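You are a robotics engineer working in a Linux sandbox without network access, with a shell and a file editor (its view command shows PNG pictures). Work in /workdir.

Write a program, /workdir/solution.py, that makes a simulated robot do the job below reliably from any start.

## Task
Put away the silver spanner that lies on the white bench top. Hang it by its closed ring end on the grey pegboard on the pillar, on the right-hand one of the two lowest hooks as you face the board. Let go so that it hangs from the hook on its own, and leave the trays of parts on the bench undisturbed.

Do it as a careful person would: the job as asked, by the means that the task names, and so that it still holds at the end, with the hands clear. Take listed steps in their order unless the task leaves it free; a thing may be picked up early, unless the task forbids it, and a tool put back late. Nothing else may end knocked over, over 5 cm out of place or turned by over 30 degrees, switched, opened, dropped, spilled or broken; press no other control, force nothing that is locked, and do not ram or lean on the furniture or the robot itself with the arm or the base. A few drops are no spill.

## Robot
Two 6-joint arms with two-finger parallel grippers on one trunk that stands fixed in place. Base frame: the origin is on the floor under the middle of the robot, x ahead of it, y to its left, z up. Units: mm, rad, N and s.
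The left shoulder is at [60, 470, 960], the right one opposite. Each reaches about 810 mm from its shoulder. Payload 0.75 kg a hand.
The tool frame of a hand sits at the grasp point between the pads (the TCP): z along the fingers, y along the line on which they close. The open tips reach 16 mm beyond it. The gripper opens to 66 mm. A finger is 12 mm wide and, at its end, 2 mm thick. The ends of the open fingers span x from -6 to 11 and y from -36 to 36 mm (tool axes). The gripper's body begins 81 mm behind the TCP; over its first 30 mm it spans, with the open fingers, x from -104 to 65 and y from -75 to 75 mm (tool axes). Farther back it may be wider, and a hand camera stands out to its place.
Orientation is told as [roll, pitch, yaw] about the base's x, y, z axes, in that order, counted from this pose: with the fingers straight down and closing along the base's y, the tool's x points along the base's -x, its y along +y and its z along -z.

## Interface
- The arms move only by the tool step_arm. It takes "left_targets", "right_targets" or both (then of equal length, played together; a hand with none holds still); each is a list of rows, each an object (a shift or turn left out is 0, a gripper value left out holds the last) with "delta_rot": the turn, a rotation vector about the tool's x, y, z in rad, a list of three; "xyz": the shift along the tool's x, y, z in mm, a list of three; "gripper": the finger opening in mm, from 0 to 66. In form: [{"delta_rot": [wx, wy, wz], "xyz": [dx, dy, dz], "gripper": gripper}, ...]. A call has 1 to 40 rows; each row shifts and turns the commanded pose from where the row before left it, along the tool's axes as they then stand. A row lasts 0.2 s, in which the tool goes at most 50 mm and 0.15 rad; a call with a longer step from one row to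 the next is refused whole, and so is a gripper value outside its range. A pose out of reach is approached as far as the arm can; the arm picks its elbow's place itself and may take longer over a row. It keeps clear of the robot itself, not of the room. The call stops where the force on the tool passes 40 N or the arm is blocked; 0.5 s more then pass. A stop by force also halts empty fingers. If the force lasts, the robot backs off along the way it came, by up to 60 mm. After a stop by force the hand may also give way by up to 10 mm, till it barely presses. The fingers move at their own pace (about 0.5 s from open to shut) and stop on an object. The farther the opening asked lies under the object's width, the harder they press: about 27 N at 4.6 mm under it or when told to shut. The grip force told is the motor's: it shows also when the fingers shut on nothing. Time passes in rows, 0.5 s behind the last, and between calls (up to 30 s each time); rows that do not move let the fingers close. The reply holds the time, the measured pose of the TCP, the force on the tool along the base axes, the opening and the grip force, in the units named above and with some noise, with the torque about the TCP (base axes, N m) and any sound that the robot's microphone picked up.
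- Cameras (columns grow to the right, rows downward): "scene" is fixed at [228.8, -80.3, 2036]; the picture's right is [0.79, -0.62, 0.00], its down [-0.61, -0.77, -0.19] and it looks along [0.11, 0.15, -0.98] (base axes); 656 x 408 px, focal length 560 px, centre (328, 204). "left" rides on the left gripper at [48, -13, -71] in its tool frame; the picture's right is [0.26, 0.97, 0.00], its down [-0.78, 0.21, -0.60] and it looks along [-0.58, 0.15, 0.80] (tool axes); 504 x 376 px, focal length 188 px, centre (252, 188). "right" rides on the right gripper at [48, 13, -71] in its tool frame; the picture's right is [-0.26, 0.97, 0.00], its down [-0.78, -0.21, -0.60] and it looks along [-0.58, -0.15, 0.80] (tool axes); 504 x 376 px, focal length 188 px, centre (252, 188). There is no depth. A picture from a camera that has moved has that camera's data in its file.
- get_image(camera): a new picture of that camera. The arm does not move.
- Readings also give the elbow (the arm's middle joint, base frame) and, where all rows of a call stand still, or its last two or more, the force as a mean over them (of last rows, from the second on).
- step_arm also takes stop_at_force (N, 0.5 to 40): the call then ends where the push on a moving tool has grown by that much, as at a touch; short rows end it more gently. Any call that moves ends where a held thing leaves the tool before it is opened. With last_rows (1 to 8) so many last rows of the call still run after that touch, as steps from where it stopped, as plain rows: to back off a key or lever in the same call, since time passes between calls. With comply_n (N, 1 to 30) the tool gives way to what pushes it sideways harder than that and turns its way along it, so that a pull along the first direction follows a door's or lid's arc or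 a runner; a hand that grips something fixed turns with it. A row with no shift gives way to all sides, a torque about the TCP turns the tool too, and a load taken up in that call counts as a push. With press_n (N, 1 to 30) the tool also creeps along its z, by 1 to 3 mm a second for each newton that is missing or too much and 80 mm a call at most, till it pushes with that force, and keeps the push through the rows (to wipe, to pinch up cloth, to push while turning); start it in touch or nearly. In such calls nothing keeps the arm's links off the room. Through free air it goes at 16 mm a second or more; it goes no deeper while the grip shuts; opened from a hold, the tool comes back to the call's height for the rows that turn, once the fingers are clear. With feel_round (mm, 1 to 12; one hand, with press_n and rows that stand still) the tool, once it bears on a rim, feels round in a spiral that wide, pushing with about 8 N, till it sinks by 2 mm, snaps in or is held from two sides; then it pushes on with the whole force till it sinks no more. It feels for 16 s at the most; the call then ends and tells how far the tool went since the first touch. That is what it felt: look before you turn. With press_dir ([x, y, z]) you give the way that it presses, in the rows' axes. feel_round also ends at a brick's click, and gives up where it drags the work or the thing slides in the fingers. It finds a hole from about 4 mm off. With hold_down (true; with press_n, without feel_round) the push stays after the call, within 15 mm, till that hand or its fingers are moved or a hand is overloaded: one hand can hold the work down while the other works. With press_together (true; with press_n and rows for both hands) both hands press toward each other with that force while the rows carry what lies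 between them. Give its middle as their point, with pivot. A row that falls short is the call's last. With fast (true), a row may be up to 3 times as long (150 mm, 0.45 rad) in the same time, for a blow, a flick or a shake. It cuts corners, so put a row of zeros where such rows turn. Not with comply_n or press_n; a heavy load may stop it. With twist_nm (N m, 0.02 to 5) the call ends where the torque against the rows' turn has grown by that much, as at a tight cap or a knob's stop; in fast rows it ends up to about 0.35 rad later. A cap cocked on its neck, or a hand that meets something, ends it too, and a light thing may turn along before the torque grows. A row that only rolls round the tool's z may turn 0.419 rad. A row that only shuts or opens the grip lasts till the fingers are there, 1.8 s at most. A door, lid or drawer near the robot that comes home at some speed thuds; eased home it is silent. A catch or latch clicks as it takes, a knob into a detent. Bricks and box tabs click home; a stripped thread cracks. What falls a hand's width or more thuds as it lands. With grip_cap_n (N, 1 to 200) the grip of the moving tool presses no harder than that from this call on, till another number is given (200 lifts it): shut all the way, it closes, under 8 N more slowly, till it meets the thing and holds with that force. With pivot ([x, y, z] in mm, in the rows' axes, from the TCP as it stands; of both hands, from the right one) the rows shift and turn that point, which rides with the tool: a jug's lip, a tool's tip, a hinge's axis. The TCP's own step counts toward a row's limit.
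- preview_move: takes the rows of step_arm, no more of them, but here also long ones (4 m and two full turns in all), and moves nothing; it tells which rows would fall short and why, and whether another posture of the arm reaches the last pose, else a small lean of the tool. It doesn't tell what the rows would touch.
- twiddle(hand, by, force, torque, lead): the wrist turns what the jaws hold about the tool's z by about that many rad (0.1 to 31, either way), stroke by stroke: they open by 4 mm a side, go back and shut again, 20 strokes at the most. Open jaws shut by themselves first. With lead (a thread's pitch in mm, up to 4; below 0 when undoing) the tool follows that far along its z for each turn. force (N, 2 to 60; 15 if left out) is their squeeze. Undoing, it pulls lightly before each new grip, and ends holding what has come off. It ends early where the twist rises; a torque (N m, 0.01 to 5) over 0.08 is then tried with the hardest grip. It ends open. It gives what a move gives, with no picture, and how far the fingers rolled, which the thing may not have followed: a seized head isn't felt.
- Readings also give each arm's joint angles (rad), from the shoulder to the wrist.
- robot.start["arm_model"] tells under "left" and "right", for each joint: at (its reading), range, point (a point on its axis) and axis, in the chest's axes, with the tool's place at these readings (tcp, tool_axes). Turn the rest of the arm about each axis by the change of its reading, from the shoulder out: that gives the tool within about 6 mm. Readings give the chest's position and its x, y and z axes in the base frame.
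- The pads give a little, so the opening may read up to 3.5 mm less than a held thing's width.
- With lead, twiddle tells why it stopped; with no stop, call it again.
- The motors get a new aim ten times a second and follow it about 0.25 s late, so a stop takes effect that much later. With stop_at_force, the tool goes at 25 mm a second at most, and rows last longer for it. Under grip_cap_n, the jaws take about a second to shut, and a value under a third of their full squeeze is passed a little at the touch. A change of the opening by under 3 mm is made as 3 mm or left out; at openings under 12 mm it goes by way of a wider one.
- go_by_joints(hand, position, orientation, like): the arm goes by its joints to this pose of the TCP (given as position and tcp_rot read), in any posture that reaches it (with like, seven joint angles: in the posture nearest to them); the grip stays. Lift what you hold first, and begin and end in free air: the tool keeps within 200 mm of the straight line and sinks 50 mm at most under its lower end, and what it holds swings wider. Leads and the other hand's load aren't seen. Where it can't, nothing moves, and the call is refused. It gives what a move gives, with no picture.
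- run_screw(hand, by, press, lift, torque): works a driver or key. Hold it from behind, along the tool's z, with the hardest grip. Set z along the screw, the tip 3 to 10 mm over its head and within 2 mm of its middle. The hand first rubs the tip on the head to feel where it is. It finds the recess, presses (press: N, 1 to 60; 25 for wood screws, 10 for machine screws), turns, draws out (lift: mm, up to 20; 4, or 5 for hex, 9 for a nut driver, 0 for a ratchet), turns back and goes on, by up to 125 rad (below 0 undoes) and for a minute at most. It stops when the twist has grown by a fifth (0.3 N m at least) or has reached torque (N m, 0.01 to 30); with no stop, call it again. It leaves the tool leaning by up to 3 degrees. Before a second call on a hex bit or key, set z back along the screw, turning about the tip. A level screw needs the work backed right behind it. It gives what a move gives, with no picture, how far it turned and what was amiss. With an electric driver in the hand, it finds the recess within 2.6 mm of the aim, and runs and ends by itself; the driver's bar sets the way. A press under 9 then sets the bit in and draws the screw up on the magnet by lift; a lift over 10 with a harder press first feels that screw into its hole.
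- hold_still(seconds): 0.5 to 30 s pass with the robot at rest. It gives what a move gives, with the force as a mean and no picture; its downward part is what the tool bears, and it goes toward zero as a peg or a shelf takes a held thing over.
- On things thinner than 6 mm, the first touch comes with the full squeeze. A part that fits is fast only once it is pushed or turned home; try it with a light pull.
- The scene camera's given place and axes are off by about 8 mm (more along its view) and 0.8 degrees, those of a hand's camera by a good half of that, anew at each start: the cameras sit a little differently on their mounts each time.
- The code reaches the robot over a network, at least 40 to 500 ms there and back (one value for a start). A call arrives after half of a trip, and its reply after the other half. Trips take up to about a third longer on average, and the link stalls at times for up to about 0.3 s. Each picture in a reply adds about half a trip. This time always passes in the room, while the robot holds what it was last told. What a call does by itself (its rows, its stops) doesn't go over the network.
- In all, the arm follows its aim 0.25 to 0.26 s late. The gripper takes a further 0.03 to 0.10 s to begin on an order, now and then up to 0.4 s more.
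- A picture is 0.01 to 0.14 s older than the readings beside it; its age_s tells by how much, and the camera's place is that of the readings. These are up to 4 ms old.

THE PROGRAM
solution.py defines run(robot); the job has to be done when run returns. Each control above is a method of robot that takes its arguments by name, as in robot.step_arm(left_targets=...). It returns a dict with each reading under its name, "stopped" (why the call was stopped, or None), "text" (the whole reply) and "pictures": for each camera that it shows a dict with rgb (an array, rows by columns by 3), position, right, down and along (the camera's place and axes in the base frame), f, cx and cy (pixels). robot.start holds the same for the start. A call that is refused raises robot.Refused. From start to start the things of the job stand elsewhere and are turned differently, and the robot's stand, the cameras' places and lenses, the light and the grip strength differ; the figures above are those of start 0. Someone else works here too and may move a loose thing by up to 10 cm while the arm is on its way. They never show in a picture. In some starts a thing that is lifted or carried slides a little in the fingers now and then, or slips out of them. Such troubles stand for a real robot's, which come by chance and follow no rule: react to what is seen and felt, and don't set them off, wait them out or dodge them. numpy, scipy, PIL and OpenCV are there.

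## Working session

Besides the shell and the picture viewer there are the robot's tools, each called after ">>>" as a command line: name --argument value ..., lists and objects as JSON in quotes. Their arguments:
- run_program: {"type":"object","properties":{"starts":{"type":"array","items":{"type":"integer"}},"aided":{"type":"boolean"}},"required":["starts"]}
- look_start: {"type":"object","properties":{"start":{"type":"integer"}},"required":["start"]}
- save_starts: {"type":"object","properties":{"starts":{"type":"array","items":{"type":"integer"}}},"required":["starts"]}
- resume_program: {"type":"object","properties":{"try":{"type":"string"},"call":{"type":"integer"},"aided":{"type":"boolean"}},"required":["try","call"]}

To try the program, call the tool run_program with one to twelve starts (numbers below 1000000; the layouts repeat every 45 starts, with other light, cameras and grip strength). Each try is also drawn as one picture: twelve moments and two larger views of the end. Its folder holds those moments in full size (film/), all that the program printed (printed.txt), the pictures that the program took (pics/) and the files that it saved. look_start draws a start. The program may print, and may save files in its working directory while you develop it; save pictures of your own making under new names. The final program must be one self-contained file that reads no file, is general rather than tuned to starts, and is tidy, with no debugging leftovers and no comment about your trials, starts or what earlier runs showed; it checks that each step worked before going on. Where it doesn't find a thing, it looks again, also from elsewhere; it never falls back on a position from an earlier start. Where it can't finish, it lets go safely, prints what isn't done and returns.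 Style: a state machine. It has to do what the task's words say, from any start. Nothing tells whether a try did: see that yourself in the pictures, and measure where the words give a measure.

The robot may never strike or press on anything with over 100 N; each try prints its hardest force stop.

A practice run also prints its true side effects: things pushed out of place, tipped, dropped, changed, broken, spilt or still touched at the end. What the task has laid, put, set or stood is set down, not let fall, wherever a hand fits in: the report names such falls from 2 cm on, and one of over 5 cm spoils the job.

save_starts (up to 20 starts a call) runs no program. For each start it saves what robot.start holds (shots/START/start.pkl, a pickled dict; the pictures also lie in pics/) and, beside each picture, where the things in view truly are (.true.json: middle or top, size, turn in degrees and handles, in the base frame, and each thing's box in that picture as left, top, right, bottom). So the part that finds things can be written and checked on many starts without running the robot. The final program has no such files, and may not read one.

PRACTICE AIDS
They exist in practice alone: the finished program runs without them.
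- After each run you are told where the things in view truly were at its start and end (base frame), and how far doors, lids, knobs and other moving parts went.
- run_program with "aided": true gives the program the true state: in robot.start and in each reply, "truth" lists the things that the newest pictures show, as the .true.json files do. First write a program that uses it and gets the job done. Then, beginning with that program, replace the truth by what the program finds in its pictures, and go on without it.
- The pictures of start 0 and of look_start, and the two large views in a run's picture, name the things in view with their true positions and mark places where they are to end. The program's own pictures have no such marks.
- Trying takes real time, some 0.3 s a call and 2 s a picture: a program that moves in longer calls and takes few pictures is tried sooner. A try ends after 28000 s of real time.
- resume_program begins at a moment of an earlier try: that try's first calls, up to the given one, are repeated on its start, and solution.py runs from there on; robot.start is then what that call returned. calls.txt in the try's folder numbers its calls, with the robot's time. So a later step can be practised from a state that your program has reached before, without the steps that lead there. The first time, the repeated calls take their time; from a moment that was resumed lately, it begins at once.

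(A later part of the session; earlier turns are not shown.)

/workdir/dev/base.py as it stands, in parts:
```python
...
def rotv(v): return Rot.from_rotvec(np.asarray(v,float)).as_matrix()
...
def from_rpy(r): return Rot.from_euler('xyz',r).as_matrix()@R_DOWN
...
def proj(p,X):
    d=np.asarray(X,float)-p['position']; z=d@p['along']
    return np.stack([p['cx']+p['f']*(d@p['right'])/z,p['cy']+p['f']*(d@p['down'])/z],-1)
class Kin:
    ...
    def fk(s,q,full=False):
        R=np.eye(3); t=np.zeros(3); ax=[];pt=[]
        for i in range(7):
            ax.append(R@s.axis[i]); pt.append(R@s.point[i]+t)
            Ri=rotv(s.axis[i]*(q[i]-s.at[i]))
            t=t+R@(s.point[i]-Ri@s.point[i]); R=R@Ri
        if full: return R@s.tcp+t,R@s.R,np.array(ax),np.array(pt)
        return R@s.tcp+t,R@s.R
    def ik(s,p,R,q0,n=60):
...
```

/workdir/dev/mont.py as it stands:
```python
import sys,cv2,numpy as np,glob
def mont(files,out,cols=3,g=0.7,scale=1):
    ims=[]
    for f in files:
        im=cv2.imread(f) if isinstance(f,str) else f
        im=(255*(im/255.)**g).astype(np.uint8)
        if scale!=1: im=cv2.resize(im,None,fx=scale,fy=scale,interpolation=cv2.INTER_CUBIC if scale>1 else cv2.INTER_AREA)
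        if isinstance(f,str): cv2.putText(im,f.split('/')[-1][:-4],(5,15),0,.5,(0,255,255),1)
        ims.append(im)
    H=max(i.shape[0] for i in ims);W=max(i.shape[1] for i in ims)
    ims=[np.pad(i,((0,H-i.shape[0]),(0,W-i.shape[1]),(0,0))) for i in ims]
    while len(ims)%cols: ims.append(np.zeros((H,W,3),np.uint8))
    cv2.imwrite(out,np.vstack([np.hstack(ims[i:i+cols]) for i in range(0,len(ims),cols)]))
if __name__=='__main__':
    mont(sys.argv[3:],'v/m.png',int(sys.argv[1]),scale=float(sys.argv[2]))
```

```bash
cd /workdir; head -42 runs/005_start1/printed.txt | cut -c1-150;  python3 dev/mont.py 3 1 $(ls runs/005_start1/pics/*left.png | tail -8) $(ls runs/005_start1/pics/*right.png | tail -4)
```

```text
go left [ 229.  291. 1200.] err [-0.3 -2.4 -4.4] [0.7 0.5 0.6] [1.738, -0.564, 0.0, 2.295, -1.534, 1.745, -1.419] [-2.4, -10.9, 3.8] 66.0 2.8 None
mv left [ 282.  191. 1234.] err [-1.   2.5 -5.9] [0.3 0.8 0.1] [1.456, -0.208, 0.0, 2.124, -1.915, 1.576, -1.475] [-3.5, 10.4, -4.7] 66.0 4.6 None
mv left [ 364.  121. 1209.] err [-1.1  1.3 -7.1] [0.8 0.9 0.5] [1.244, 0.12, 0.0, 1.878, -2.061, 1.461, -1.328] [-5.1, 12.2, -2.3] 66.0 6.7 None
near [-35.86890886  -0.15864489 -20.87904058]
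mv left [ 393.   91. 1206.] err [-2.1 -0.2 -5.6] [0.5 0.2 0.1] [1.208, 0.229, 0.0, 1.714, -2.049, 1.388, -1.356] [-6.7, 12.9, -2.0] 66.0 8.4 None
near [-33.57611187  -0.15864489   9.09322604]
mv left [ 395.   91. 1236.] err [  4.   -8.2 -24.2] [ 2.5  0.9 -0. ] [1.222, 0.194, 0.0, 1.552, -1.744, 1.244, -1.655] [-0.5, -1.4, -7.7] 66.0 10.3 No
near [-33.53643288  22.52312418 -20.20503599]
mv left [ 395.  114. 1207.] err [  3.7  -8.4 -16.9] [1.6 1.2 0.5] [1.093, 0.003, 0.0, 1.958, -2.194, 0.963, -1.159] [5.9, -15.1, -1.4] 66.0 12.5 None
near [-24.78101032 -21.23959378 -22.07713555]
mv left [ 404.   70. 1205.] err [ 1.9 -1.  -6.8] [ 0.8  0.4 -0.3] [1.234, 0.517, 0.0, 1.187, -1.798, 1.621, -1.724] [-4.9, 17.7, -3.1] 66.0 15.1 None
near [-31.3396989   27.64525042 -26.4958802 ]
mv left [ 398.  119. 1201.] err [  4.5  -6.4 -15.4] [1.1 1.6 0.4] [0.866, -0.134, 0.0, 2.075, -2.85, 0.532, -0.529] [8.9, -12.0, -1.6] 66.0 18.4 None
near [-23.35003984  -0.15864489 -27.60015924]
mv left [ 406.   91. 1199.] err [ 1.9 -0.1 -6.9] [ 1.   1.  -0.3] [1.114, 0.346, 0.0, 1.735, -2.332, 1.531, -1.173] [-5.3, 13.8, 1.1] 66.0 21.3 None
mv left [ 329.   91. 1187.] err [  2.2  -6.5 -20.6] [2.8 0.4 0.3] [1.388, 0.152, 0.0, 1.689, -1.613, 1.4, -1.347] [0.2, -0.7, -7.8] 66.0 23.9 None
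mv left [ 332.   91. 1187.] err [  0.1  -7.2 -20.5] [2.5 0.9 0. ] [1.386, 0.148, 0.0, 1.686, -1.606, 1.389, -1.349] [-0.6, -1.1, -8.3] 66.0 25.0 None
mv left [ 335.   91. 1187.] err [ -0.3  -6.7 -20.3] [2.4 1.  0. ] [1.379, 0.148, 0.0, 1.686, -1.606, 1.382, -1.349] [-0.4, -2.6, -7.3] 66.0 26.1 None
mv left [ 338.   91. 1187.] err [ -0.3  -6.  -19.7] [2.3 1.  0.1] [1.372, 0.148, 0.0, 1.682, -1.606, 1.375, -1.349] [-2.2, 0.9, -8.0] 66.0 27.1 None
mv left [ 341.   91. 1187.] err [ -0.9  -5.3 -19.4] [2.1 1.1 0.1] [1.365, 0.147, 0.0, 1.682, -1.606, 1.368, -1.349] [-2.3, 0.6, -6.8] 66.0 28.1 None
mv left [ 344.   91. 1187.] err [ -0.5  -4.8 -17.9] [1.9 1.  0.1] [1.356, 0.147, 0.0, 1.677, -1.607, 1.361, -1.351] [-2.6, 1.9, -5.7] 66.0 29.1 None
mv left [ 341.   91. 1187.] err [  2.2  -5.1 -17.5] [1.9 1.1 0. ] [1.358, 0.147, 0.0, 1.677, -1.607, 1.361, -1.351] [1.2, 0.3, -4.9] 66.0 30.2 None
mv left [ 338.   91. 1187.] err [  2.5  -5.9 -16.9] [ 1.9  1.  -0.1] [1.363, 0.147, 0.0, 1.676, -1.607, 1.365, -1.351] [3.2, -2.0, -4.3] 66.0 31.2 Non
mv left [ 335.   91. 1187.] err [  2.5  -6.6 -16.5] [ 1.8  0.8 -0.1] [1.372, 0.147, 0.0, 1.676, -1.607, 1.374, -1.351] [3.0, -8.2, -1.6] 66.0 32.3 Non
mv left [ 332.   91. 1187.] err [  2.3  -7.4 -16.1] [ 1.8  0.8 -0.2] [1.379, 0.145, 0.0, 1.676, -1.607, 1.381, -1.351] [3.3, -12.7, 0.4] 66.0 33.3 Non
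mv left [ 329.   91. 1187.] err [  2.7  -7.7 -16. ] [ 2.   0.7 -0.1] [1.386, 0.145, 0.0, 1.677, -1.606, 1.388, -1.351] [4.4, -15.1, 0.4] 66.0 34.3 Non
mv left [ 329.   94. 1187.] err [  1.6  -8.8 -16.5] [ 2.1  0.7 -0.1] [1.389, 0.14, 0.0, 1.686, -1.606, 1.389, -1.351] [4.9, -16.8, 0.2] 66.0 35.4 None
mv left [ 329.   97. 1187.] err [  1.   -8.8 -16.2] [ 2.2  0.8 -0.1] [1.389, 0.129, 0.0, 1.698, -1.606, 1.389, -1.351] [2.2, -16.1, 0.2] 66.0 36.4 Non
mv left [ 329.  100. 1187.] err [  0.8  -9.2 -16.8] [ 2.2  0.8 -0.1] [1.388, 0.12, 0.0, 1.71, -1.606, 1.389, -1.346] [4.0, -16.4, -0.1] 66.0 37.6 None
mv left [ 329.  103. 1187.] err [  0.3  -8.4 -15.6] [ 2.1  0.8 -0.1] [1.388, 0.108, 0.0, 1.724, -1.606, 1.389, -1.346] [2.3, -16.1, 1.5] 66.0 38.6 Non
mv left [ 329.  106. 1187.] err [  0.6  -8.5 -16. ] [ 2.1  0.8 -0. ] [1.386, 0.101, 0.0, 1.735, -1.606, 1.389, -1.342] [1.5, -16.1, 0.1] 66.0 39.7 Non
mv left [ 329.  103. 1187.] err [  0.6  -5.4 -16. ] [2.1 0.8 0. ] [1.386, 0.101, 0.0, 1.735, -1.606, 1.389, -1.342] [-0.8, -3.2, -4.7] 66.0 40.7 None
mv left [ 329.  100. 1187.] err [  0.8  -3.  -13.6] [1.7 0.8 0. ] [1.386, 0.101, 0.0, 1.728, -1.606, 1.389, -1.342] [-0.5, 7.1, -5.3] 66.0 41.7 None
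mv left [ 329.   97. 1187.] err [ 0.7 -0.8 -9.9] [1.1 0.7 0.1] [1.386, 0.101, 0.0, 1.717, -1.606, 1.389, -1.342] [-0.3, 11.4, -4.3] 66.0 42.8 None
mv left [ 329.   94. 1187.] err [ 0.8  0.9 -6.1] [ 0.6  0.5 -0. ] [1.386, 0.103, 0.0, 1.703, -1.606, 1.389, -1.346] [-1.6, 13.1, -3.2] 66.0 43.9 None
mv left [ 329.   91. 1187.] err [ 0.8  1.1 -6.5] [ 0.6  0.5 -0.1] [1.388, 0.11, 0.0, 1.695, -1.606, 1.389, -1.347] [-1.7, 14.9, -3.5] 66.0 44.9 None
mv left [ 329.   91. 1190.] err [ 0.8  0.  -6.8] [ 0.6  0.5 -0. ] [1.388, 0.112, 0.0, 1.684, -1.604, 1.389, -1.356] [-0.7, 14.0, -3.9] 66.0 46.0 None
mv left [ 329.   91. 1193.] err [ 1.1 -0.2 -8. ] [0.8 0.5 0. ] [1.388, 0.112, 0.0, 1.677, -1.602, 1.389, -1.365] [-1.1, 13.3, -4.2] 66.0 47.0 None
mv left [ 329.   91. 1196.] err [ 1.1 -0.6 -8.5] [0.9 0.5 0. ] [1.388, 0.112, 0.0, 1.669, -1.6, 1.389, -1.377] [-0.9, 12.1, -4.8] 66.0 48.0 None
mv left [ 329.   91. 1199.] err [ 0.9 -1.3 -9.6] [ 1.1  0.6 -0.1] [1.389, 0.112, 0.0, 1.662, -1.599, 1.389, -1.386] [-1.8, 10.6, -4.6] 66.0 49.1 None
mv left [ 329.   91. 1202.] err [  0.5  -1.6 -11.2] [1.3 0.6 0. ] [1.389, 0.112, 0.0, 1.656, -1.597, 1.389, -1.395] [-0.6, 8.8, -5.1] 66.0 50.1 None
mv left [ 329.   91. 1199.] err [ 0.6 -1.9 -7.7] [ 1.2  0.6 -0.1] [1.389, 0.112, 0.0, 1.655, -1.597, 1.389, -1.395] [0.3, 3.3, -0.5] 66.0 51.2 None
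```

View /workdir/v/m.png

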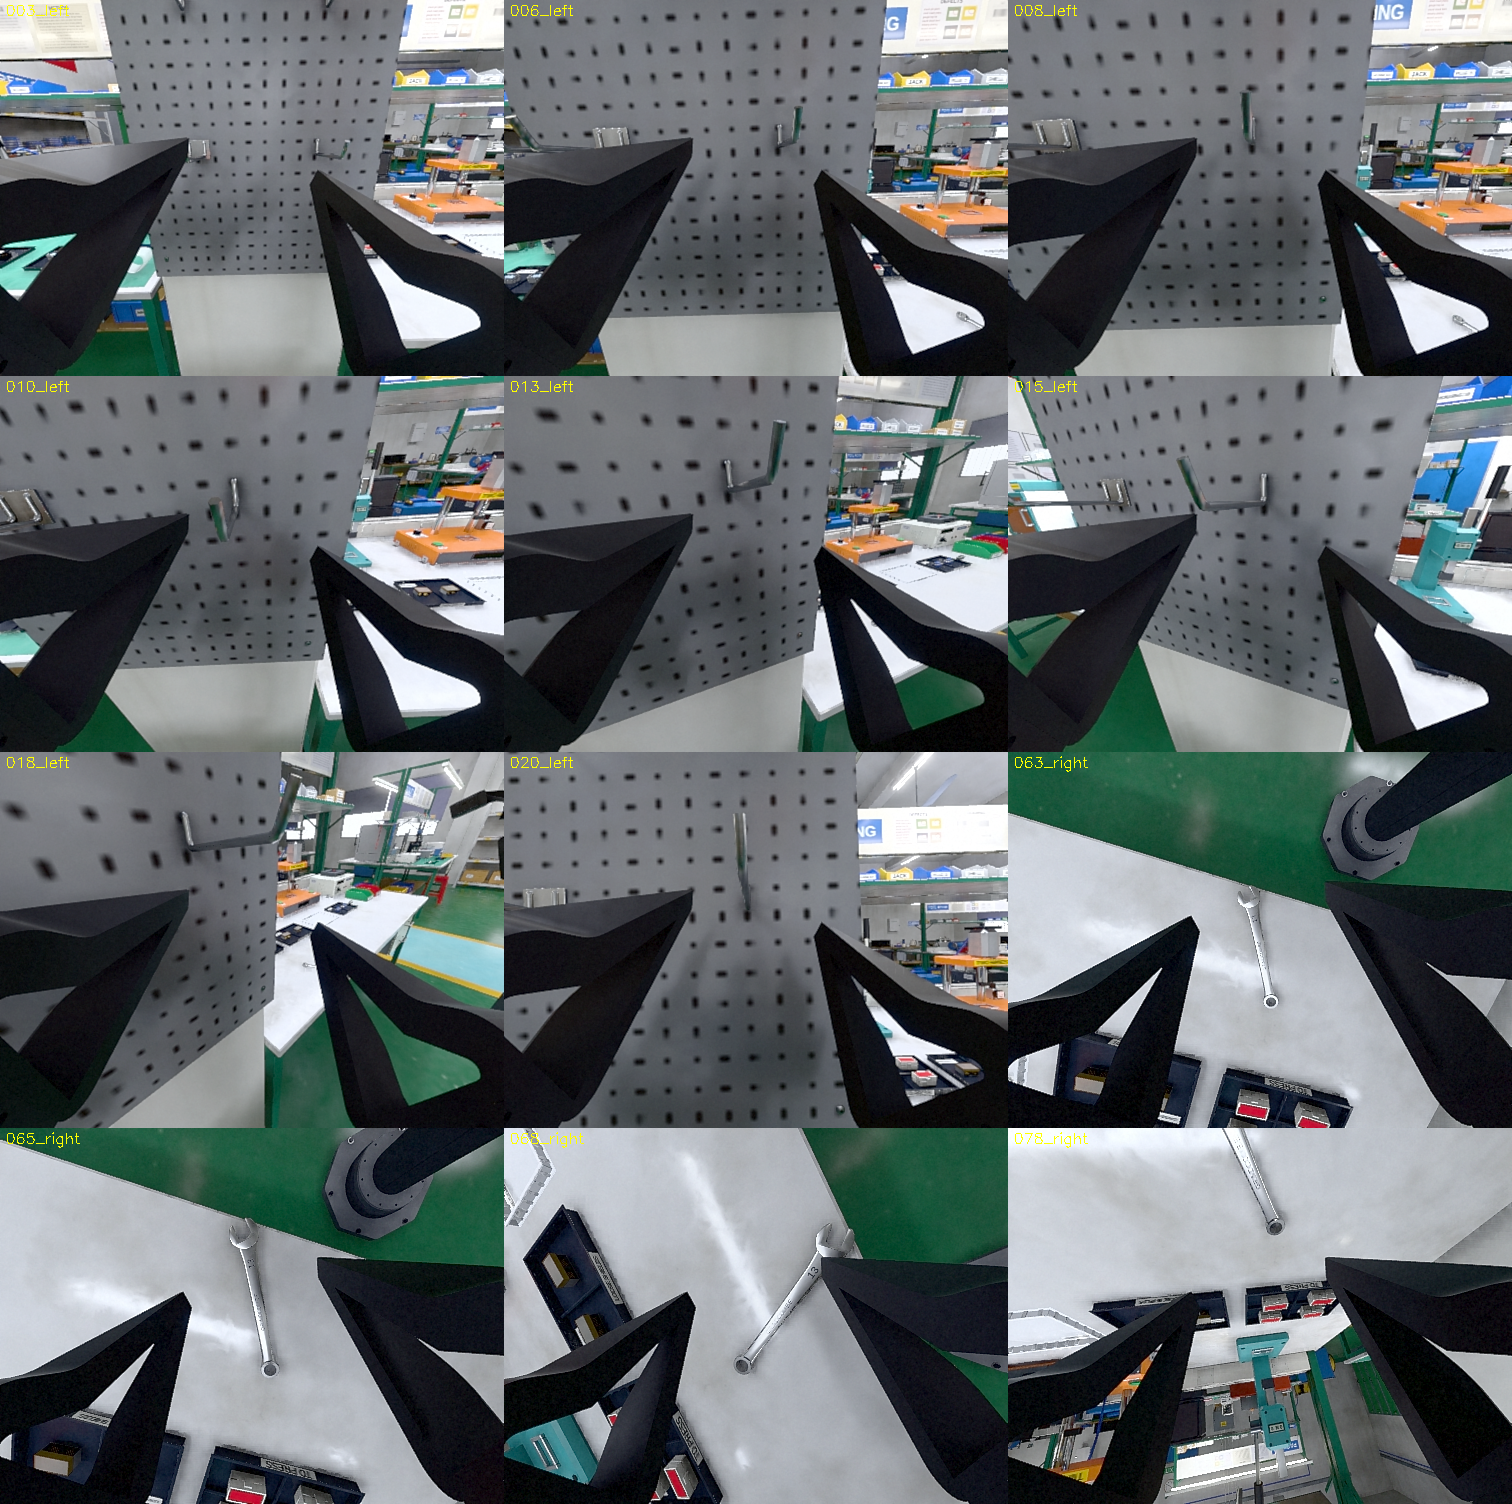

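```bash
cd /workdir; cat > dev/an1.py <<'E'
import sys; sys.path.insert(0,'dev')
from base import *
np.set_printoptions(linewidth=200,suppress=True)
L=pickle.load(open(sys.argv[1]+'/log.pkl','rb')); st=pickle.load(open(f'shots/{sys.argv[2]}/start.pkl','rb'))
K={h:Kin(st,h) for h in('left','right')}
prev={}
I=[0,1,3,4,5,6]
for e in L:
    if e[0] not in('go','mv'): continue
    _,h,p,R,r=e; q=np.array(r[h+'_joint angles']); k=K[h]
    P,Q=k.fk(q)
    qm=k.ik(np.array(r[h+'_position']),from_rpy(r[h+'_tcp_rot']),q)
    qc=k.ik(p,R,q)
    if qc is None or qm is None: continue
    dq=(qm-prev.get(h,qm)); prev[h]=qm
    print(e[0],h[0],'fkerr',(P-r[h+'_position']).round(1),'e',((qm-qc)[I]*1000).round().astype(int),'dq',(dq[I]*1000).round().astype(int))
    if r['stopped']: break
E
python3 dev/an1.py runs/005_start1 1
```

```text
go l fkerr [ 0.1 -0.1  0. ] e [-3 18 -2 13  6  6] dq [0 0 0 0 0 0]
mv l fkerr [-0.2 -0.3  0.2] e [ 5 -5 17 14  4  3] dq [-284  356 -171 -381 -169  -55]
mv l fkerr [ 0.3 -0.1  0. ] e [ 5  1 14 16  5 -7] dq [-211  327 -245 -146 -116  146]
mv l fkerr [-0.2 -0.4 -0.2] e [ 6  3 13  3  9  2] dq [ -37  111 -166   12  -71  -29]
mv l fkerr [ 0.  -0.6 -0.6] e [-2 37 21 -5 -1 13] dq [  14  -38 -160  305 -146 -297]
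mv l fkerr [-0.2 -0.1  0.7] e [  6  41  -8  16   8 -10] dq [-129 -188  405 -450 -280  494]
mv l fkerr [ 0.5 -0.4 -0.9] e [-3  3 18  1 -6  7] dq [ 142  512 -773  396  659 -566]
mv l fkerr [ 0.2  0.1 -0.3] e [  8  33  -4  34   0 -23] dq [ -368  -650   889 -1052 -1089  1194]
mv l fkerr [ 0.1 -0.2 -0.9] e [ -2  -1  17   3 -13   3] dq [ 247  478 -340  517  996 -642]
mv l fkerr [ 0.1 -0.1 -0.2] e [-2 40 12 -2  4  4] dq [ 274 -194  -45  720 -131 -174]
mv l fkerr [-0.1 -0.   0.4] e [ 3 37 11  7  2  1] dq [-2 -2 -4  7 -9 -3]
mv l fkerr [-0.   0.  -0.1] e [ 4 34 12  9  2  1] dq [-7  0 -1  0 -7  0]
mv l fkerr [-0.3 -0.4  0.2] e [ 4 33 12 10  4  1] dq [-8  0 -3  0 -6  0]
mv l fkerr [-0.  -0.3 -0. ] e [ 5 29 15 11  4  3] dq [-6 -2  1 -1 -7  2]
mv l fkerr [ 0.1 -0.1 -0. ] e [ 4 27 13 11  3  4] dq [-9  0 -4 -2 -9  0]
mv l fkerr [-0.3 -0.3 -0.4] e [-3 28  9 10 -5  1] dq [ 1  0 -1  1  0 -3]
mv l fkerr [ 0.5 -0.2 -0.5] e [-4 29  8  8 -8  2] dq [ 7 -1  1 -1  4  1]
mv l fkerr [-0.  -0.3 -0.4] e [-3 32  4  6 -6  2] dq [ 8  1 -1  0  9  1]
mv l fkerr [0.4 0.3 0.4] e [-3 33  2  5 -8  1] dq [ 8 -1  1  0  6 -1]
mv l fkerr [0.3 0.2 0.1] e [-3 34  0  5 -7 -1] dq [ 7  0  0  2  8 -3]
mv l fkerr [-0.1 -0.6 -0.1] e [ 0 38 -3  6 -3 -3] dq [ 2 -6  9  0  3  1]
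mv l fkerr [-0.1 -0.4  0.3] e [ 1 38 -3  7 -2 -5] dq [  0 -10  12   0   0   1]
mv l fkerr [0.  0.1 0.8] e [ 2 39 -4  8 -1 -4] dq [-1 -8 12  0 -1  3]
mv l fkerr [-0.2 -0.1  0.1] e [ 3 36 -2  8  0 -6] dq [ -1 -13  13   0   0   1]
mv l fkerr [-0.1 -0.2 -0.2] e [ 3 37 -3  9  0 -5] dq [-2 -8 11  0 -1  4]
mv l fkerr [-0.1 -0.3 -0.2] e [ 1 28  9  8 -1 -2] dq [0 0 0 0 1 0]
mv l fkerr [-0.2 -0.2 -0.3] e [-1 19 13  8 -2  0] dq [ 0  0 -8  0  0  0]
mv l fkerr [ 0.  -0.3 -0.4] e [-1 10 12  8 -1  1] dq [  1   1 -13   1   3  -1]
mv l fkerr [ 0.2 -0.4 -0.4] e [-3  0 14  5 -4  3] dq [  0   0 -11  -2  -3  -2]
mv l fkerr [-0.2 -0.2 -0.4] e [-3  0 17  5 -6  5] dq [  1   8 -10   0   0  -1]
mv l fkerr [ 0.  -0.2 -0.7] e [-2  4 13  5 -4  4] dq [  1   2 -12   2   1 -10]
mv l fkerr [-0.2 -0.4 -0.5] e [-3  6 14  5 -3  5] dq [-1  0 -6  2  0 -9]
mv l fkerr [-0.1 -0.4 -0.8] e [-3  7 13  5 -3  3] dq [  0  -1  -8   3   0 -12]
mv l fkerr [-0.2 -0.4 -0.6] e [-2  8 15  5 -4  4] dq [ 1  0 -6  1 -2 -9]
mv l fkerr [ 0.3 -0.4 -0.4] e [-1 11 16  6 -1  3] dq [  1   1  -7   3   3 -10]
mv l fkerr [ 0.2 -0.1 -0.5] e [-1  9  7  7 -4 -6] dq [ 0 -1 -1  0 -2  1]
mv l fkerr [ 0.2 -0.1 -0.4] e [-1  7  0  8 -4 -4] dq [ 0  0  1 -1  0 12]
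mv l fkerr [ 0.2 -0.2 -0.2] e [-1  6  1 10 -3 -3] dq [ 0  1  8  0  1 10]
mv l fkerr [-0.1  0.3 -0.1] e [-1  4 -2 12 -5 -5] dq [-1  0  5  1 -1  8]
mv l fkerr [0.1 0.2 0.2] e [-1  2 -1 12 -4 -4] dq [ 1  0  9 -2  1 11]
mv l fkerr [-0.1 -0.3 -0.3] e [ -7  32  -5   4 -10  -2] dq [ 284 -306  380   61  276   47]
go r fkerr [ 0.1 -0.2 -0.5] e [ 5  1 12 -9  6 11] dq [0 0 0 0 0 0]
mv r fkerr [-0.   0.1  0.3] e [  -9 -245  229  -10 -166  164] dq [ 327  596 -349 -663   86 -465]
mv r fkerr [-0.1 -0.1 -0.2] e [ -38 -289  285   74 -235  -49] dq [-261 -495  400  725 -508  500]
mv r fkerr [ 0.1  0.2 -0.3] e [ -40 -303  276   84 -234  -48] dq [ -2  -2  22  12 -42  -4]
mv r fkerr [ 0.2 -0.   0.5] e [ -39 -309  265   86 -233  -50] dq [  1   8  19   5 -42  -7]
mv r fkerr [ 0.1 -0.2  0. ] e [ -39 -296  249   86 -227  -52] dq [  1  29   9   3 -36  -7]
mv r fkerr [ 0.3  0.1 -0. ] e [ -35 -288  239   89 -228  -50] dq [  4  26  13   6 -42  -4]
mv r fkerr [0.4 0.1 0.6] e [ -34 -278  229   98 -226  -59] dq [  0  29  10  12 -38 -14]
mv r fkerr [ 0.3 -0.4 -0.6] e [ -33 -270  216  103 -222  -64] dq [  1  30   5   9 -35 -11]
mv r fkerr [-0.3 -0.6 -0.4] e [ -33 -246  250   96 -235  -60] dq [  0 -18  -5 -14  65  16]
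mv r fkerr [-0.1 -0.1 -0.2] e [ -34 -265  273   90 -242  -56] dq [ -1 -53 -26 -12  76  15]
mv r fkerr [ 0.2 -0.2  0.5] e [ -39 -287  298   83 -245  -50] dq [ -4 -48 -35 -12  83  16]
```

```bash
cd /workdir; cat > dev/grid0.py <<'E'
import sys; sys.path.insert(0,'dev')
from base import *
import json
from scipy.spatial import cKDTree
from scipy.optimize import least_squares
from scipy import ndimage as ndi
np.set_printoptions(linewidth=200,suppress=True)
def load(f):
    p={k:(np.array(v) if isinstance(v,list) else v) for k,v in json.load(open(f[:-4]+'.json')).items()}
    p['rgb']=cv2.imread(f)[:,:,::-1].copy(); return p
def blobs(rgb):
    g=np.log(cv2.cvtColor(rgb,cv2.COLOR_RGB2GRAY).astype(np.float32)+8)
    best=[]
    for s in (1.2,2.0,3.2):
        b=cv2.GaussianBlur(g,(0,0),s)
        xx=cv2.Sobel(b,-1,2,0)/4;yy=cv2.Sobel(b,-1,0,2)/4;xy=cv2.Sobel(b,-1,1,1)/4
        lo=(xx+yy)/2-np.sqrt((xx-yy)**2/4+xy**2)
        best.append(np.sqrt(np.maximum(lo,0)*np.maximum(xx+yy-lo,0))*s*s)
    r=cv2.GaussianBlur(np.max(best,0),(0,0),1.0)
    v,u=np.nonzero((r==ndi.maximum_filter(r,7))&(r>0.05))
    k=(u>2)&(v>2)&(u<g.shape[1]-3)&(v<g.shape[0]-3);u=u[k];v=v[k]
    du=(r[v,u+1]-r[v,u-1])/(2*(2*r[v,u]-r[v,u+1]-r[v,u-1])+1e-9); dv=(r[v+1,u]-r[v-1,u])/(2*(2*r[v,u]-r[v+1,u]-r[v-1,u])+1e-9)
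    return np.c_[u+du+.5,v+dv+.5]
def rays(p,uv):
    return ((uv[:,:1]-p['cx'])*p['right']+(uv[:,1:]-p['cy'])*p['down'])/p['f']+p['along']
def lattice(p):
    uv=blobs(p['rgb']); d=rays(p,uv); k=d[:,0]>0.25*np.linalg.norm(d,axis=1); uv=uv[k]; d=d[k]
    w=d[:,1:]/d[:,:1]; T=cKDTree(w); TU=cKDTree(uv)
    G=np.array([(i,j) for i in(-1,0,1) for j in(-1,0,1)],float)
    best=None;used=np.zeros(len(w),bool)
    for i in range(len(w)):
        if used[i]: continue
        dd,nn=T.query(w[i],5); s=np.median(dd[1:])
        e,m=T.query(w[i]+s*G)
        if e.max()>0.3*s: continue
        idx=G.copy(); 
        for rad in (2,3,4,6,9,13,20,20):
            H,_=cv2.findHomography(idx,uv[m])
            if H is None: break
            A=np.array([(a,b) for a in range(-rad,rad+1) for b in range(-rad,rad+1)],float)
            q=cv2.perspectiveTransform(A[None],H)[0]
            e,m=TU.query(q); ok=e<2.0; idx=A[ok]; m=m[ok]
            if ok.sum()<8: break
            lab=np.zeros((2*rad+1,)*2,int); ii=(idx+rad).astype(int); lab[ii[:,0],ii[:,1]]=1
            nb=ndi.convolve(lab,np.ones((3,3),int),mode='constant'); ok=nb[ii[:,0],ii[:,1]]>=4
            idx=idx[ok];m=m[ok]
            if len(m)<8: break
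        else:
            used[m]=True
            n=len(set(m))
            if n>0.95*len(m) and (best is None or n>len(best[0])): best=(idx,uv[m])
    return best
def cam_of(p): return np.array(p['position'],float),np.column_stack([p['right'],p['down'],p['along']])
def pj(c,R,X,p):
    d=(X-c)@R; return d[...,:2]/d[...,2:]*p['f']+[p['cx'],p['cy']]
def pnp(p,idx,uv,pitch=25.):
    X=np.c_[np.zeros(len(idx)),idx*pitch]; c,R=cam_of(p); R=Rot.from_matrix(R).as_matrix()
    f=lambda x:(pj(x[:3],rotv(x[3:])@R,X,p)-uv).ravel()
    s=least_squares(f,np.r_[-200,X[:,1].mean(),X[:,2].mean(),0,0,0],loss='soft_l1',f_scale=.5)
    return s.x[:3],rotv(s.x[3:])@R,s.x[3:],np.sqrt(np.mean(s.fun**2))
if __name__=='__main__':
    import glob
    out={}
    for run,hook in(('runs/004_start0',[429,141,1227]),('runs/005_start1',[429,91,1227])):
        for f in sorted(glob.glob(run+'/pics/*left.png'))[1:]:
            p=load(f); b=lattice(p)
            if b is None: print(f,None); continue
            c,R,w,rms=pnp(p,*b)
            o=p['position']-c-hook
            print(f[-12:],len(b[0]),round(rms,2),'rot',np.degrees(w).round(1),'cam-hook',(p['position']-hook).round(),'origin-hook',o.round(1),'mod',((o[1:]+12.5)%25-12.5).round(1),b[0].min(0),b[0].max(0))
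            out[f]=(b,c,R)
    pickle.dump(out,open('dev/grid0.pkl','wb'))
E
python3 dev/grid0.py
```

```text
002_left.png 16 0.58 rot [-2.3 -0.2 -4.3] cam-hook [-177.  317.    2.] origin-hook [  54.9   47.  -190.5] mod [-3.   9.5] [-2. -1.] [2. 2.]
007_left.png 156 0.56 rot [ 5.4  1.5 -0.4] cam-hook [-272.  210.   18.] origin-hook [ 52.5 234.9  16.8] mod [ 9.9 -8.2] [-13.  -9.] [1. 2.]
009_left.png 129 0.59 rot [5.  1.6 0.2] cam-hook [-273.   13.    4.] origin-hook [ 50.5 105.5  -6.9] mod [ 5.5 -6.9] [-8. -8.] [7. 2.]
011_left.png 111 0.7 rot [ 4.3  1.5 -0. ] cam-hook [-192.   13.    2.] origin-hook [52.5  3.  -6.5] mod [ 3.  -6.5] [-4. -8.] [10.  1.]
014_left.png 82 0.73 rot [4.1 2.1 0.4] cam-hook [-143.   13.   -4.] origin-hook [ 51.1 178.8 -58.1] mod [ 3.8 -8.1] [-10.  -6.] [3. 2.]
016_left.png 65 0.7 rot [4.  2.1 0.3] cam-hook [-140.   45.   -8.] origin-hook [ 51.9 203.4 -58.5] mod [ 3.4 -8.5] [-10.  -6.] [3. 1.]
018_left.png 62 0.93 rot [684.8 236.2  -1.9] cam-hook [-140.  -27.   -4.] origin-hook [ 52.8  52.6 -31.5] mod [ 2.6 -6.5] [-7. -7.] [5. 1.]
021_left.png 93 0.72 rot [3012.8 1204.    13.2] cam-hook [-139.    3.   36.] origin-hook [ 52.4 -20.3  18.3] mod [ 4.7 -6.7] [-2. -9.] [10.  1.]
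023_left.png 74 0.73 rot [642.  309.6 131.6] cam-hook [-142.   12.  -34.] origin-hook [ 50.8  79.3 -58.6] mod [ 4.3 -8.6] [-6. -6.] [6. 1.]
003_left.png 196 0.57 rot [ 0.7 -1.1 -0.7] cam-hook [-230.  101.   25.] origin-hook [ 54.2 -45.9 135.3] mod [ 4.1 10.3] [ -2. -14.] [13.  1.]
006_left.png 140 0.7 rot [ 0.9 -1.1 -0.6] cam-hook [-149.   29.   -6.] origin-hook [ 56.8 -20.9  85. ] mod [ 4.1 10. ] [ -2. -12.] [11.  1.]
008_left.png 100 0.73 rot [ 0.9 -0.9 -0.5] cam-hook [-121.   -1.   -6.] origin-hook [ 56.4  29.3 -90.6] mod [4.3 9.4] [-4. -5.] [8. 7.]
010_left.png 93 53.34 rot [ 156.1 -115.7  -63.6] cam-hook [-104.  -10.   27.] origin-hook [-138.8  268.2  193.4] mod [-6.8 -6.6] [ -3. -10.] [10.  1.]
013_left.png 75 0.77 rot [ 7218.6 -8754.2 -2001.4] cam-hook [-105.   41.   -6.] origin-hook [ 57.4  32.  -89.7] mod [ 7.  10.3] [-5. -5.] [4. 6.]
015_left.png 121 0.71 rot [ 534.5 -444.1 -193.9] cam-hook [-97. -51.   3.] origin-hook [ 57.   27.1 -89.3] mod [ 2.1 10.7] [-4. -5.] [10.  8.]
018_left.png 53 0.79 rot [  5873.4 -10290.   -3079.4] cam-hook [-84.  73.  -3.] origin-hook [  57.8   57.9 -163. ] mod [ 7.9 12. ] [-6. -2.] [2. 7.]
020_left.png 99 0.88 rot [ 1.  -1.2 -0.7] cam-hook [-108.   -0.  -37.] origin-hook [ 57.8  29.  -89.7] mod [ 4.  10.3] [-5. -4.] [7. 8.]
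```

```bash
cd /workdir; cat > dev/hook0.py <<'E'
import sys; sys.path.insert(0,'dev')
from grid0 import *
D=pickle.load(open('dev/grid0.pkl','rb'))
def pnp2(p,idx,uv,hook,mod):
    X=np.c_[np.zeros(len(idx)),idx*25.]; c,R=cam_of(p); R=Rot.from_matrix(R).as_matrix()
    d=rays(p,uv); d=d/d[:,:1]; A=np.zeros((2*len(d),3)); A[0::2,0]=-d[:,1];A[1::2,0]=-d[:,2];A[0::2,1]=1;A[1::2,2]=1
    c0=np.linalg.lstsq(A,X[:,1:].ravel(),rcond=None)[0]
    f=lambda x:(pj(x[:3],rotv(x[3:]/200)@R,X,p)-uv).ravel()
    s=least_squares(f,np.r_[c0,0,0,0],loss='soft_l1',f_scale=.5)
    c=s.x[:3]; o=p['position']-c-hook; sh=np.r_[0,np.round((o[1:]-mod)/25)*25]
    return c+sh,rotv(s.x[3:]/200)@R,X+sh
V=[]
for f,(b,_,_) in D.items():
    if 'start1' not in f: continue
    p=load(f); c,R,X=pnp2(p,*b,np.array([429,91,1227]),np.array([4,10]))
    V.append((p,c,R,X,b[1]))
    print(f[-12:],c.round(1))
pickle.dump(V,open('dev/hookviews.pkl','wb'))
ims=[]
for p,c,R,X,uv in V[1:]:
    u=pj(c,R,np.array([-50,0,0.]),p).round(); S=3
    M=np.array([[S,0,210-S*(u[0]-.5)-.5],[0,S,210-S*(u[1]-.5)-.5]])
    im=cv2.warpAffine(np.clip(p['rgb'][:,:,::-1]*1.8,0,255).astype(np.uint8),M,(420,420),flags=cv2.INTER_CUBIC)
    for q in pj(c,R,X,p): cv2.circle(im,tuple(((q-u)*S+210).astype(int)),1,(0,0,255),-1)
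    cv2.circle(im,tuple(((pj(c,R,np.zeros(3),p)-u)*S+210).astype(int)),2,(0,255,255),-1)
    print(u)
    ims.append(im)
ims.append(ims[0]*0)
cv2.imwrite('v/m.png',np.vstack([np.hstack(ims[:4]),np.hstack(ims[4:])]))
E
python3 dev/hook0.py
```

```text
003_left.png [-283.8   96.9   14.8]
006_left.png [-205.6   25.1  -16.5]
008_left.png [-177.    -5.4  -15.3]
010_left.png [-160.2  -14.3   15.8]
013_left.png [-162.2   33.9  -16.5]
015_left.png [-153.8  -53.5   -7.8]
018_left.png [-141.3   65.7  -15.3]
020_left.png [-165.4   -4.3  -46.9]
[283. 121.]
[242. 113.]
[227. 115.]
[240.  76.]
[228.  97.]
[225.  53.]
[241. 112.]
```

View /workdir/v/m.png

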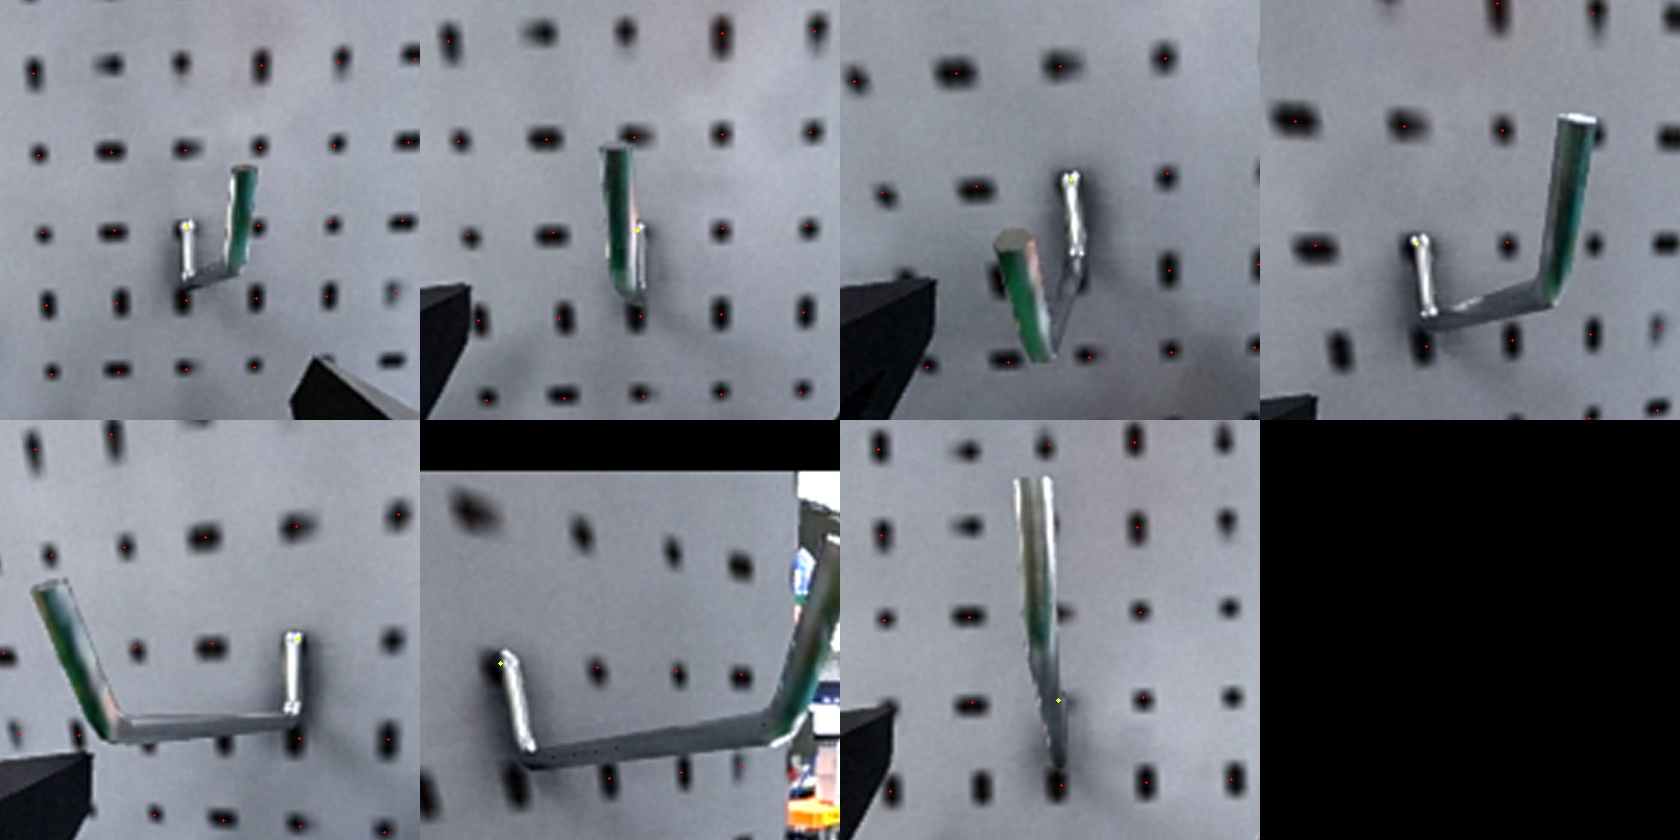

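```bash
cd /workdir; cat > dev/hook1.py <<'E'
import sys; sys.path.insert(0,'dev')
from grid0 import *
V=pickle.load(open('dev/hookviews.pkl','rb'))[1:]
pk={'tip':[(245,169),(616,148),(1014,241),(1577,119),(50,586),None,(1033,478)],
'bend':[(235,270),(620,283),(1042,353),(1552,291),(117,728),(776,725),(1041,645)],
'root':[(189,287),(638,298),(1077,262),(1430,322),(292,720),(531,760),(1058,765)],
'top':[(187,227),None,(1072,180),(1420,241),(293,639),(510,658),None]}
for n,L in pk.items():
    obs=[]
    for i,(q,(p,c,R,X,uv)) in enumerate(zip(L,V)):
        if q is None: continue
        u=pj(c,R,np.array([-50,0,0.]),p).round()
        obs.append((p,c,R,(np.array(q)-[420*(i%4),420*(i//4)]+.5-210)/3+u))
    s=least_squares(lambda X:np.concatenate([pj(c,R,X,p)-q for p,c,R,q in obs]),[-50,0,0])
    print(n,s.x.round(1),np.abs(s.fun).max().round(1))
# rectified board
p,c,R,X,uv=pickle.load(open('dev/hookviews.pkl','rb'))[0]
yy,zz=np.meshgrid(np.arange(400,-200,-1.),np.arange(300,-260,-1.))
q=pj(c,R,np.stack([0*yy,yy,zz],-1),p).astype(np.float32)-.5
im=cv2.remap(p['rgb'][:,:,::-1],q[...,0],q[...,1],cv2.INTER_CUBIC)
cv2.imwrite('v/m.png',im)
E
python3 dev/hook1.py; python3 - <<'E'
import pickle
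for s in range(30):
    d=pickle.load(open(f'/workdir/shots/{s}/start.pkl','rb'))
    if abs(d['left_position'][0]-300)>2 or s==16: print(s,d['left_position'],d['left_tcp_rot'],d['right_position'])
E
```

```text
tip [-91.7  -0.5   2.7] 1.2
bend [-82.2  -0.4 -14.9] 2.5
root [ -6.5  -0.1 -19.6] 1.0
top [-4.1 -0.3  0.1] 0.6
16 [285.5, 551.6, 1157.9] [-0.003, 0.007, 0.002] [300.6, -470.2, 1158.2]
```

View /workdir/v/m.png

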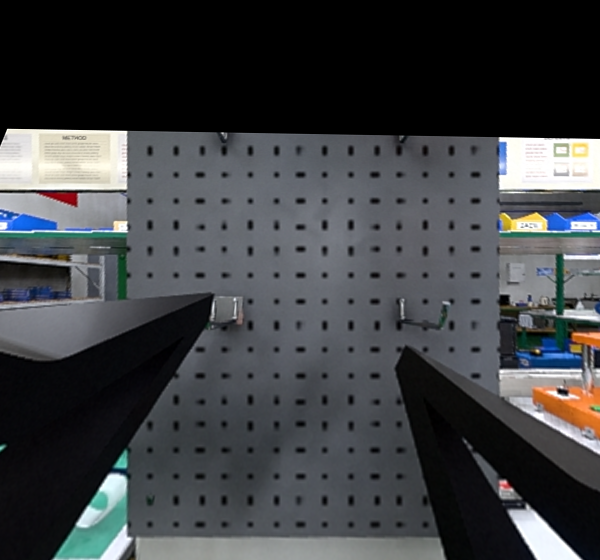

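```bash
cd /workdir; cat > dev/sp0.py <<'E'
import sys; sys.path.insert(0,'dev')
from grid0 import *
ims=[]
for f,c,yaw in(('runs/005_start1/pics/065_right.png',[579,-403,804],-152),('runs/005_start1/pics/068_right.png',[579,-403,804],-152),('runs/004_start0/pics/032_right.png',[593,-192,804],-20),('runs/002_start1/pics/000_scene.png',[579,-403,804],-152)):
    if 'scene' in f:
        p=pickle.load(open('shots/6/start.pkl','rb'))['pictures']['scene']; c=[627,-312,804]; yaw=152
    else: p=load(f)
    a=np.radians(yaw); u=np.array([np.cos(a),np.sin(a),0]); v=np.array([-np.sin(a),np.cos(a),0])
    s,t=np.meshgrid(np.arange(-110,110,.2),np.arange(25,-25,-.2))
    q=proj(p,np.array(c)+s[...,None]*u+t[...,None]*v).astype(np.float32)-.5
    ims.append(cv2.remap(p['rgb'][:,:,::-1],q[...,0],q[...,1],cv2.INTER_CUBIC))
cv2.imwrite('v/m.png',np.vstack(ims))
E
python3 dev/sp0.py
cat > dev/reach.py <<'E'
import json,numpy as np
for s in range(30):
    t=json.load(open(f'shots/{s}/pics/000_scene.true.json'))['things']
    c=np.array(t[0]['centre']);d=c[:2]-[60,-470];h=t[1]['top']
    g=(t[0]['yaw']-np.degrees(np.arctan2(d[1],d[0]))+90)%180-90
    print(f"{s}:r{np.hypot(*d):.0f} g{g:.0f} rel({c[0]-h[0]:.0f},{c[1]-h[1]:.0f})",end=' | ')
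E
python3 dev/reach.py
```

```text
0:r601 g-48 rel(164,-333) | 1:r523 g21 rel(150,-494) | 2:r560 g53 rel(156,-364) | 3:r605 g45 rel(222,-482) | 4:r565 g-50 rel(157,-404) | 5:r645 g62 rel(276,-363) | 6:r589 g-44 rel(198,-353) | 7:r581 g-46 rel(183,-379) | 8:r577 g-80 rel(185,-349) | 9:r552 g56 rel(173,-509) | 10:r607 g85 rel(245,-337) | 11:r532 g-30 rel(138,-338) | 12:r626 g-38 rel(242,-474) | 13:r662 g71 rel(210,-353) | 14:r666 g-77 rel(216,-242) | 15:r613 g45 rel(218,-315) | 16:r516 g35 rel(202,-253) | 17:r555 g-43 rel(226,-456) | 18:r654 g-75 rel(205,-269) | 19:r639 g42 rel(196,-232) | 20:r623 g-67 rel(211,-383) | 21:r507 g78 rel(104,-429) | 22:r581 g-60 rel(247,-428) | 23:r540 g-48 rel(168,-501) | 24:r630 g-41 rel(227,-408) | 25:r497 g-57 rel(166,-454) | 26:r635 g76 rel(229,-348) | 27:r623 g52 rel(232,-448) | 28:r671 g75 rel(277,-431) | 29:r650 g54 rel(262,-455) | 
```

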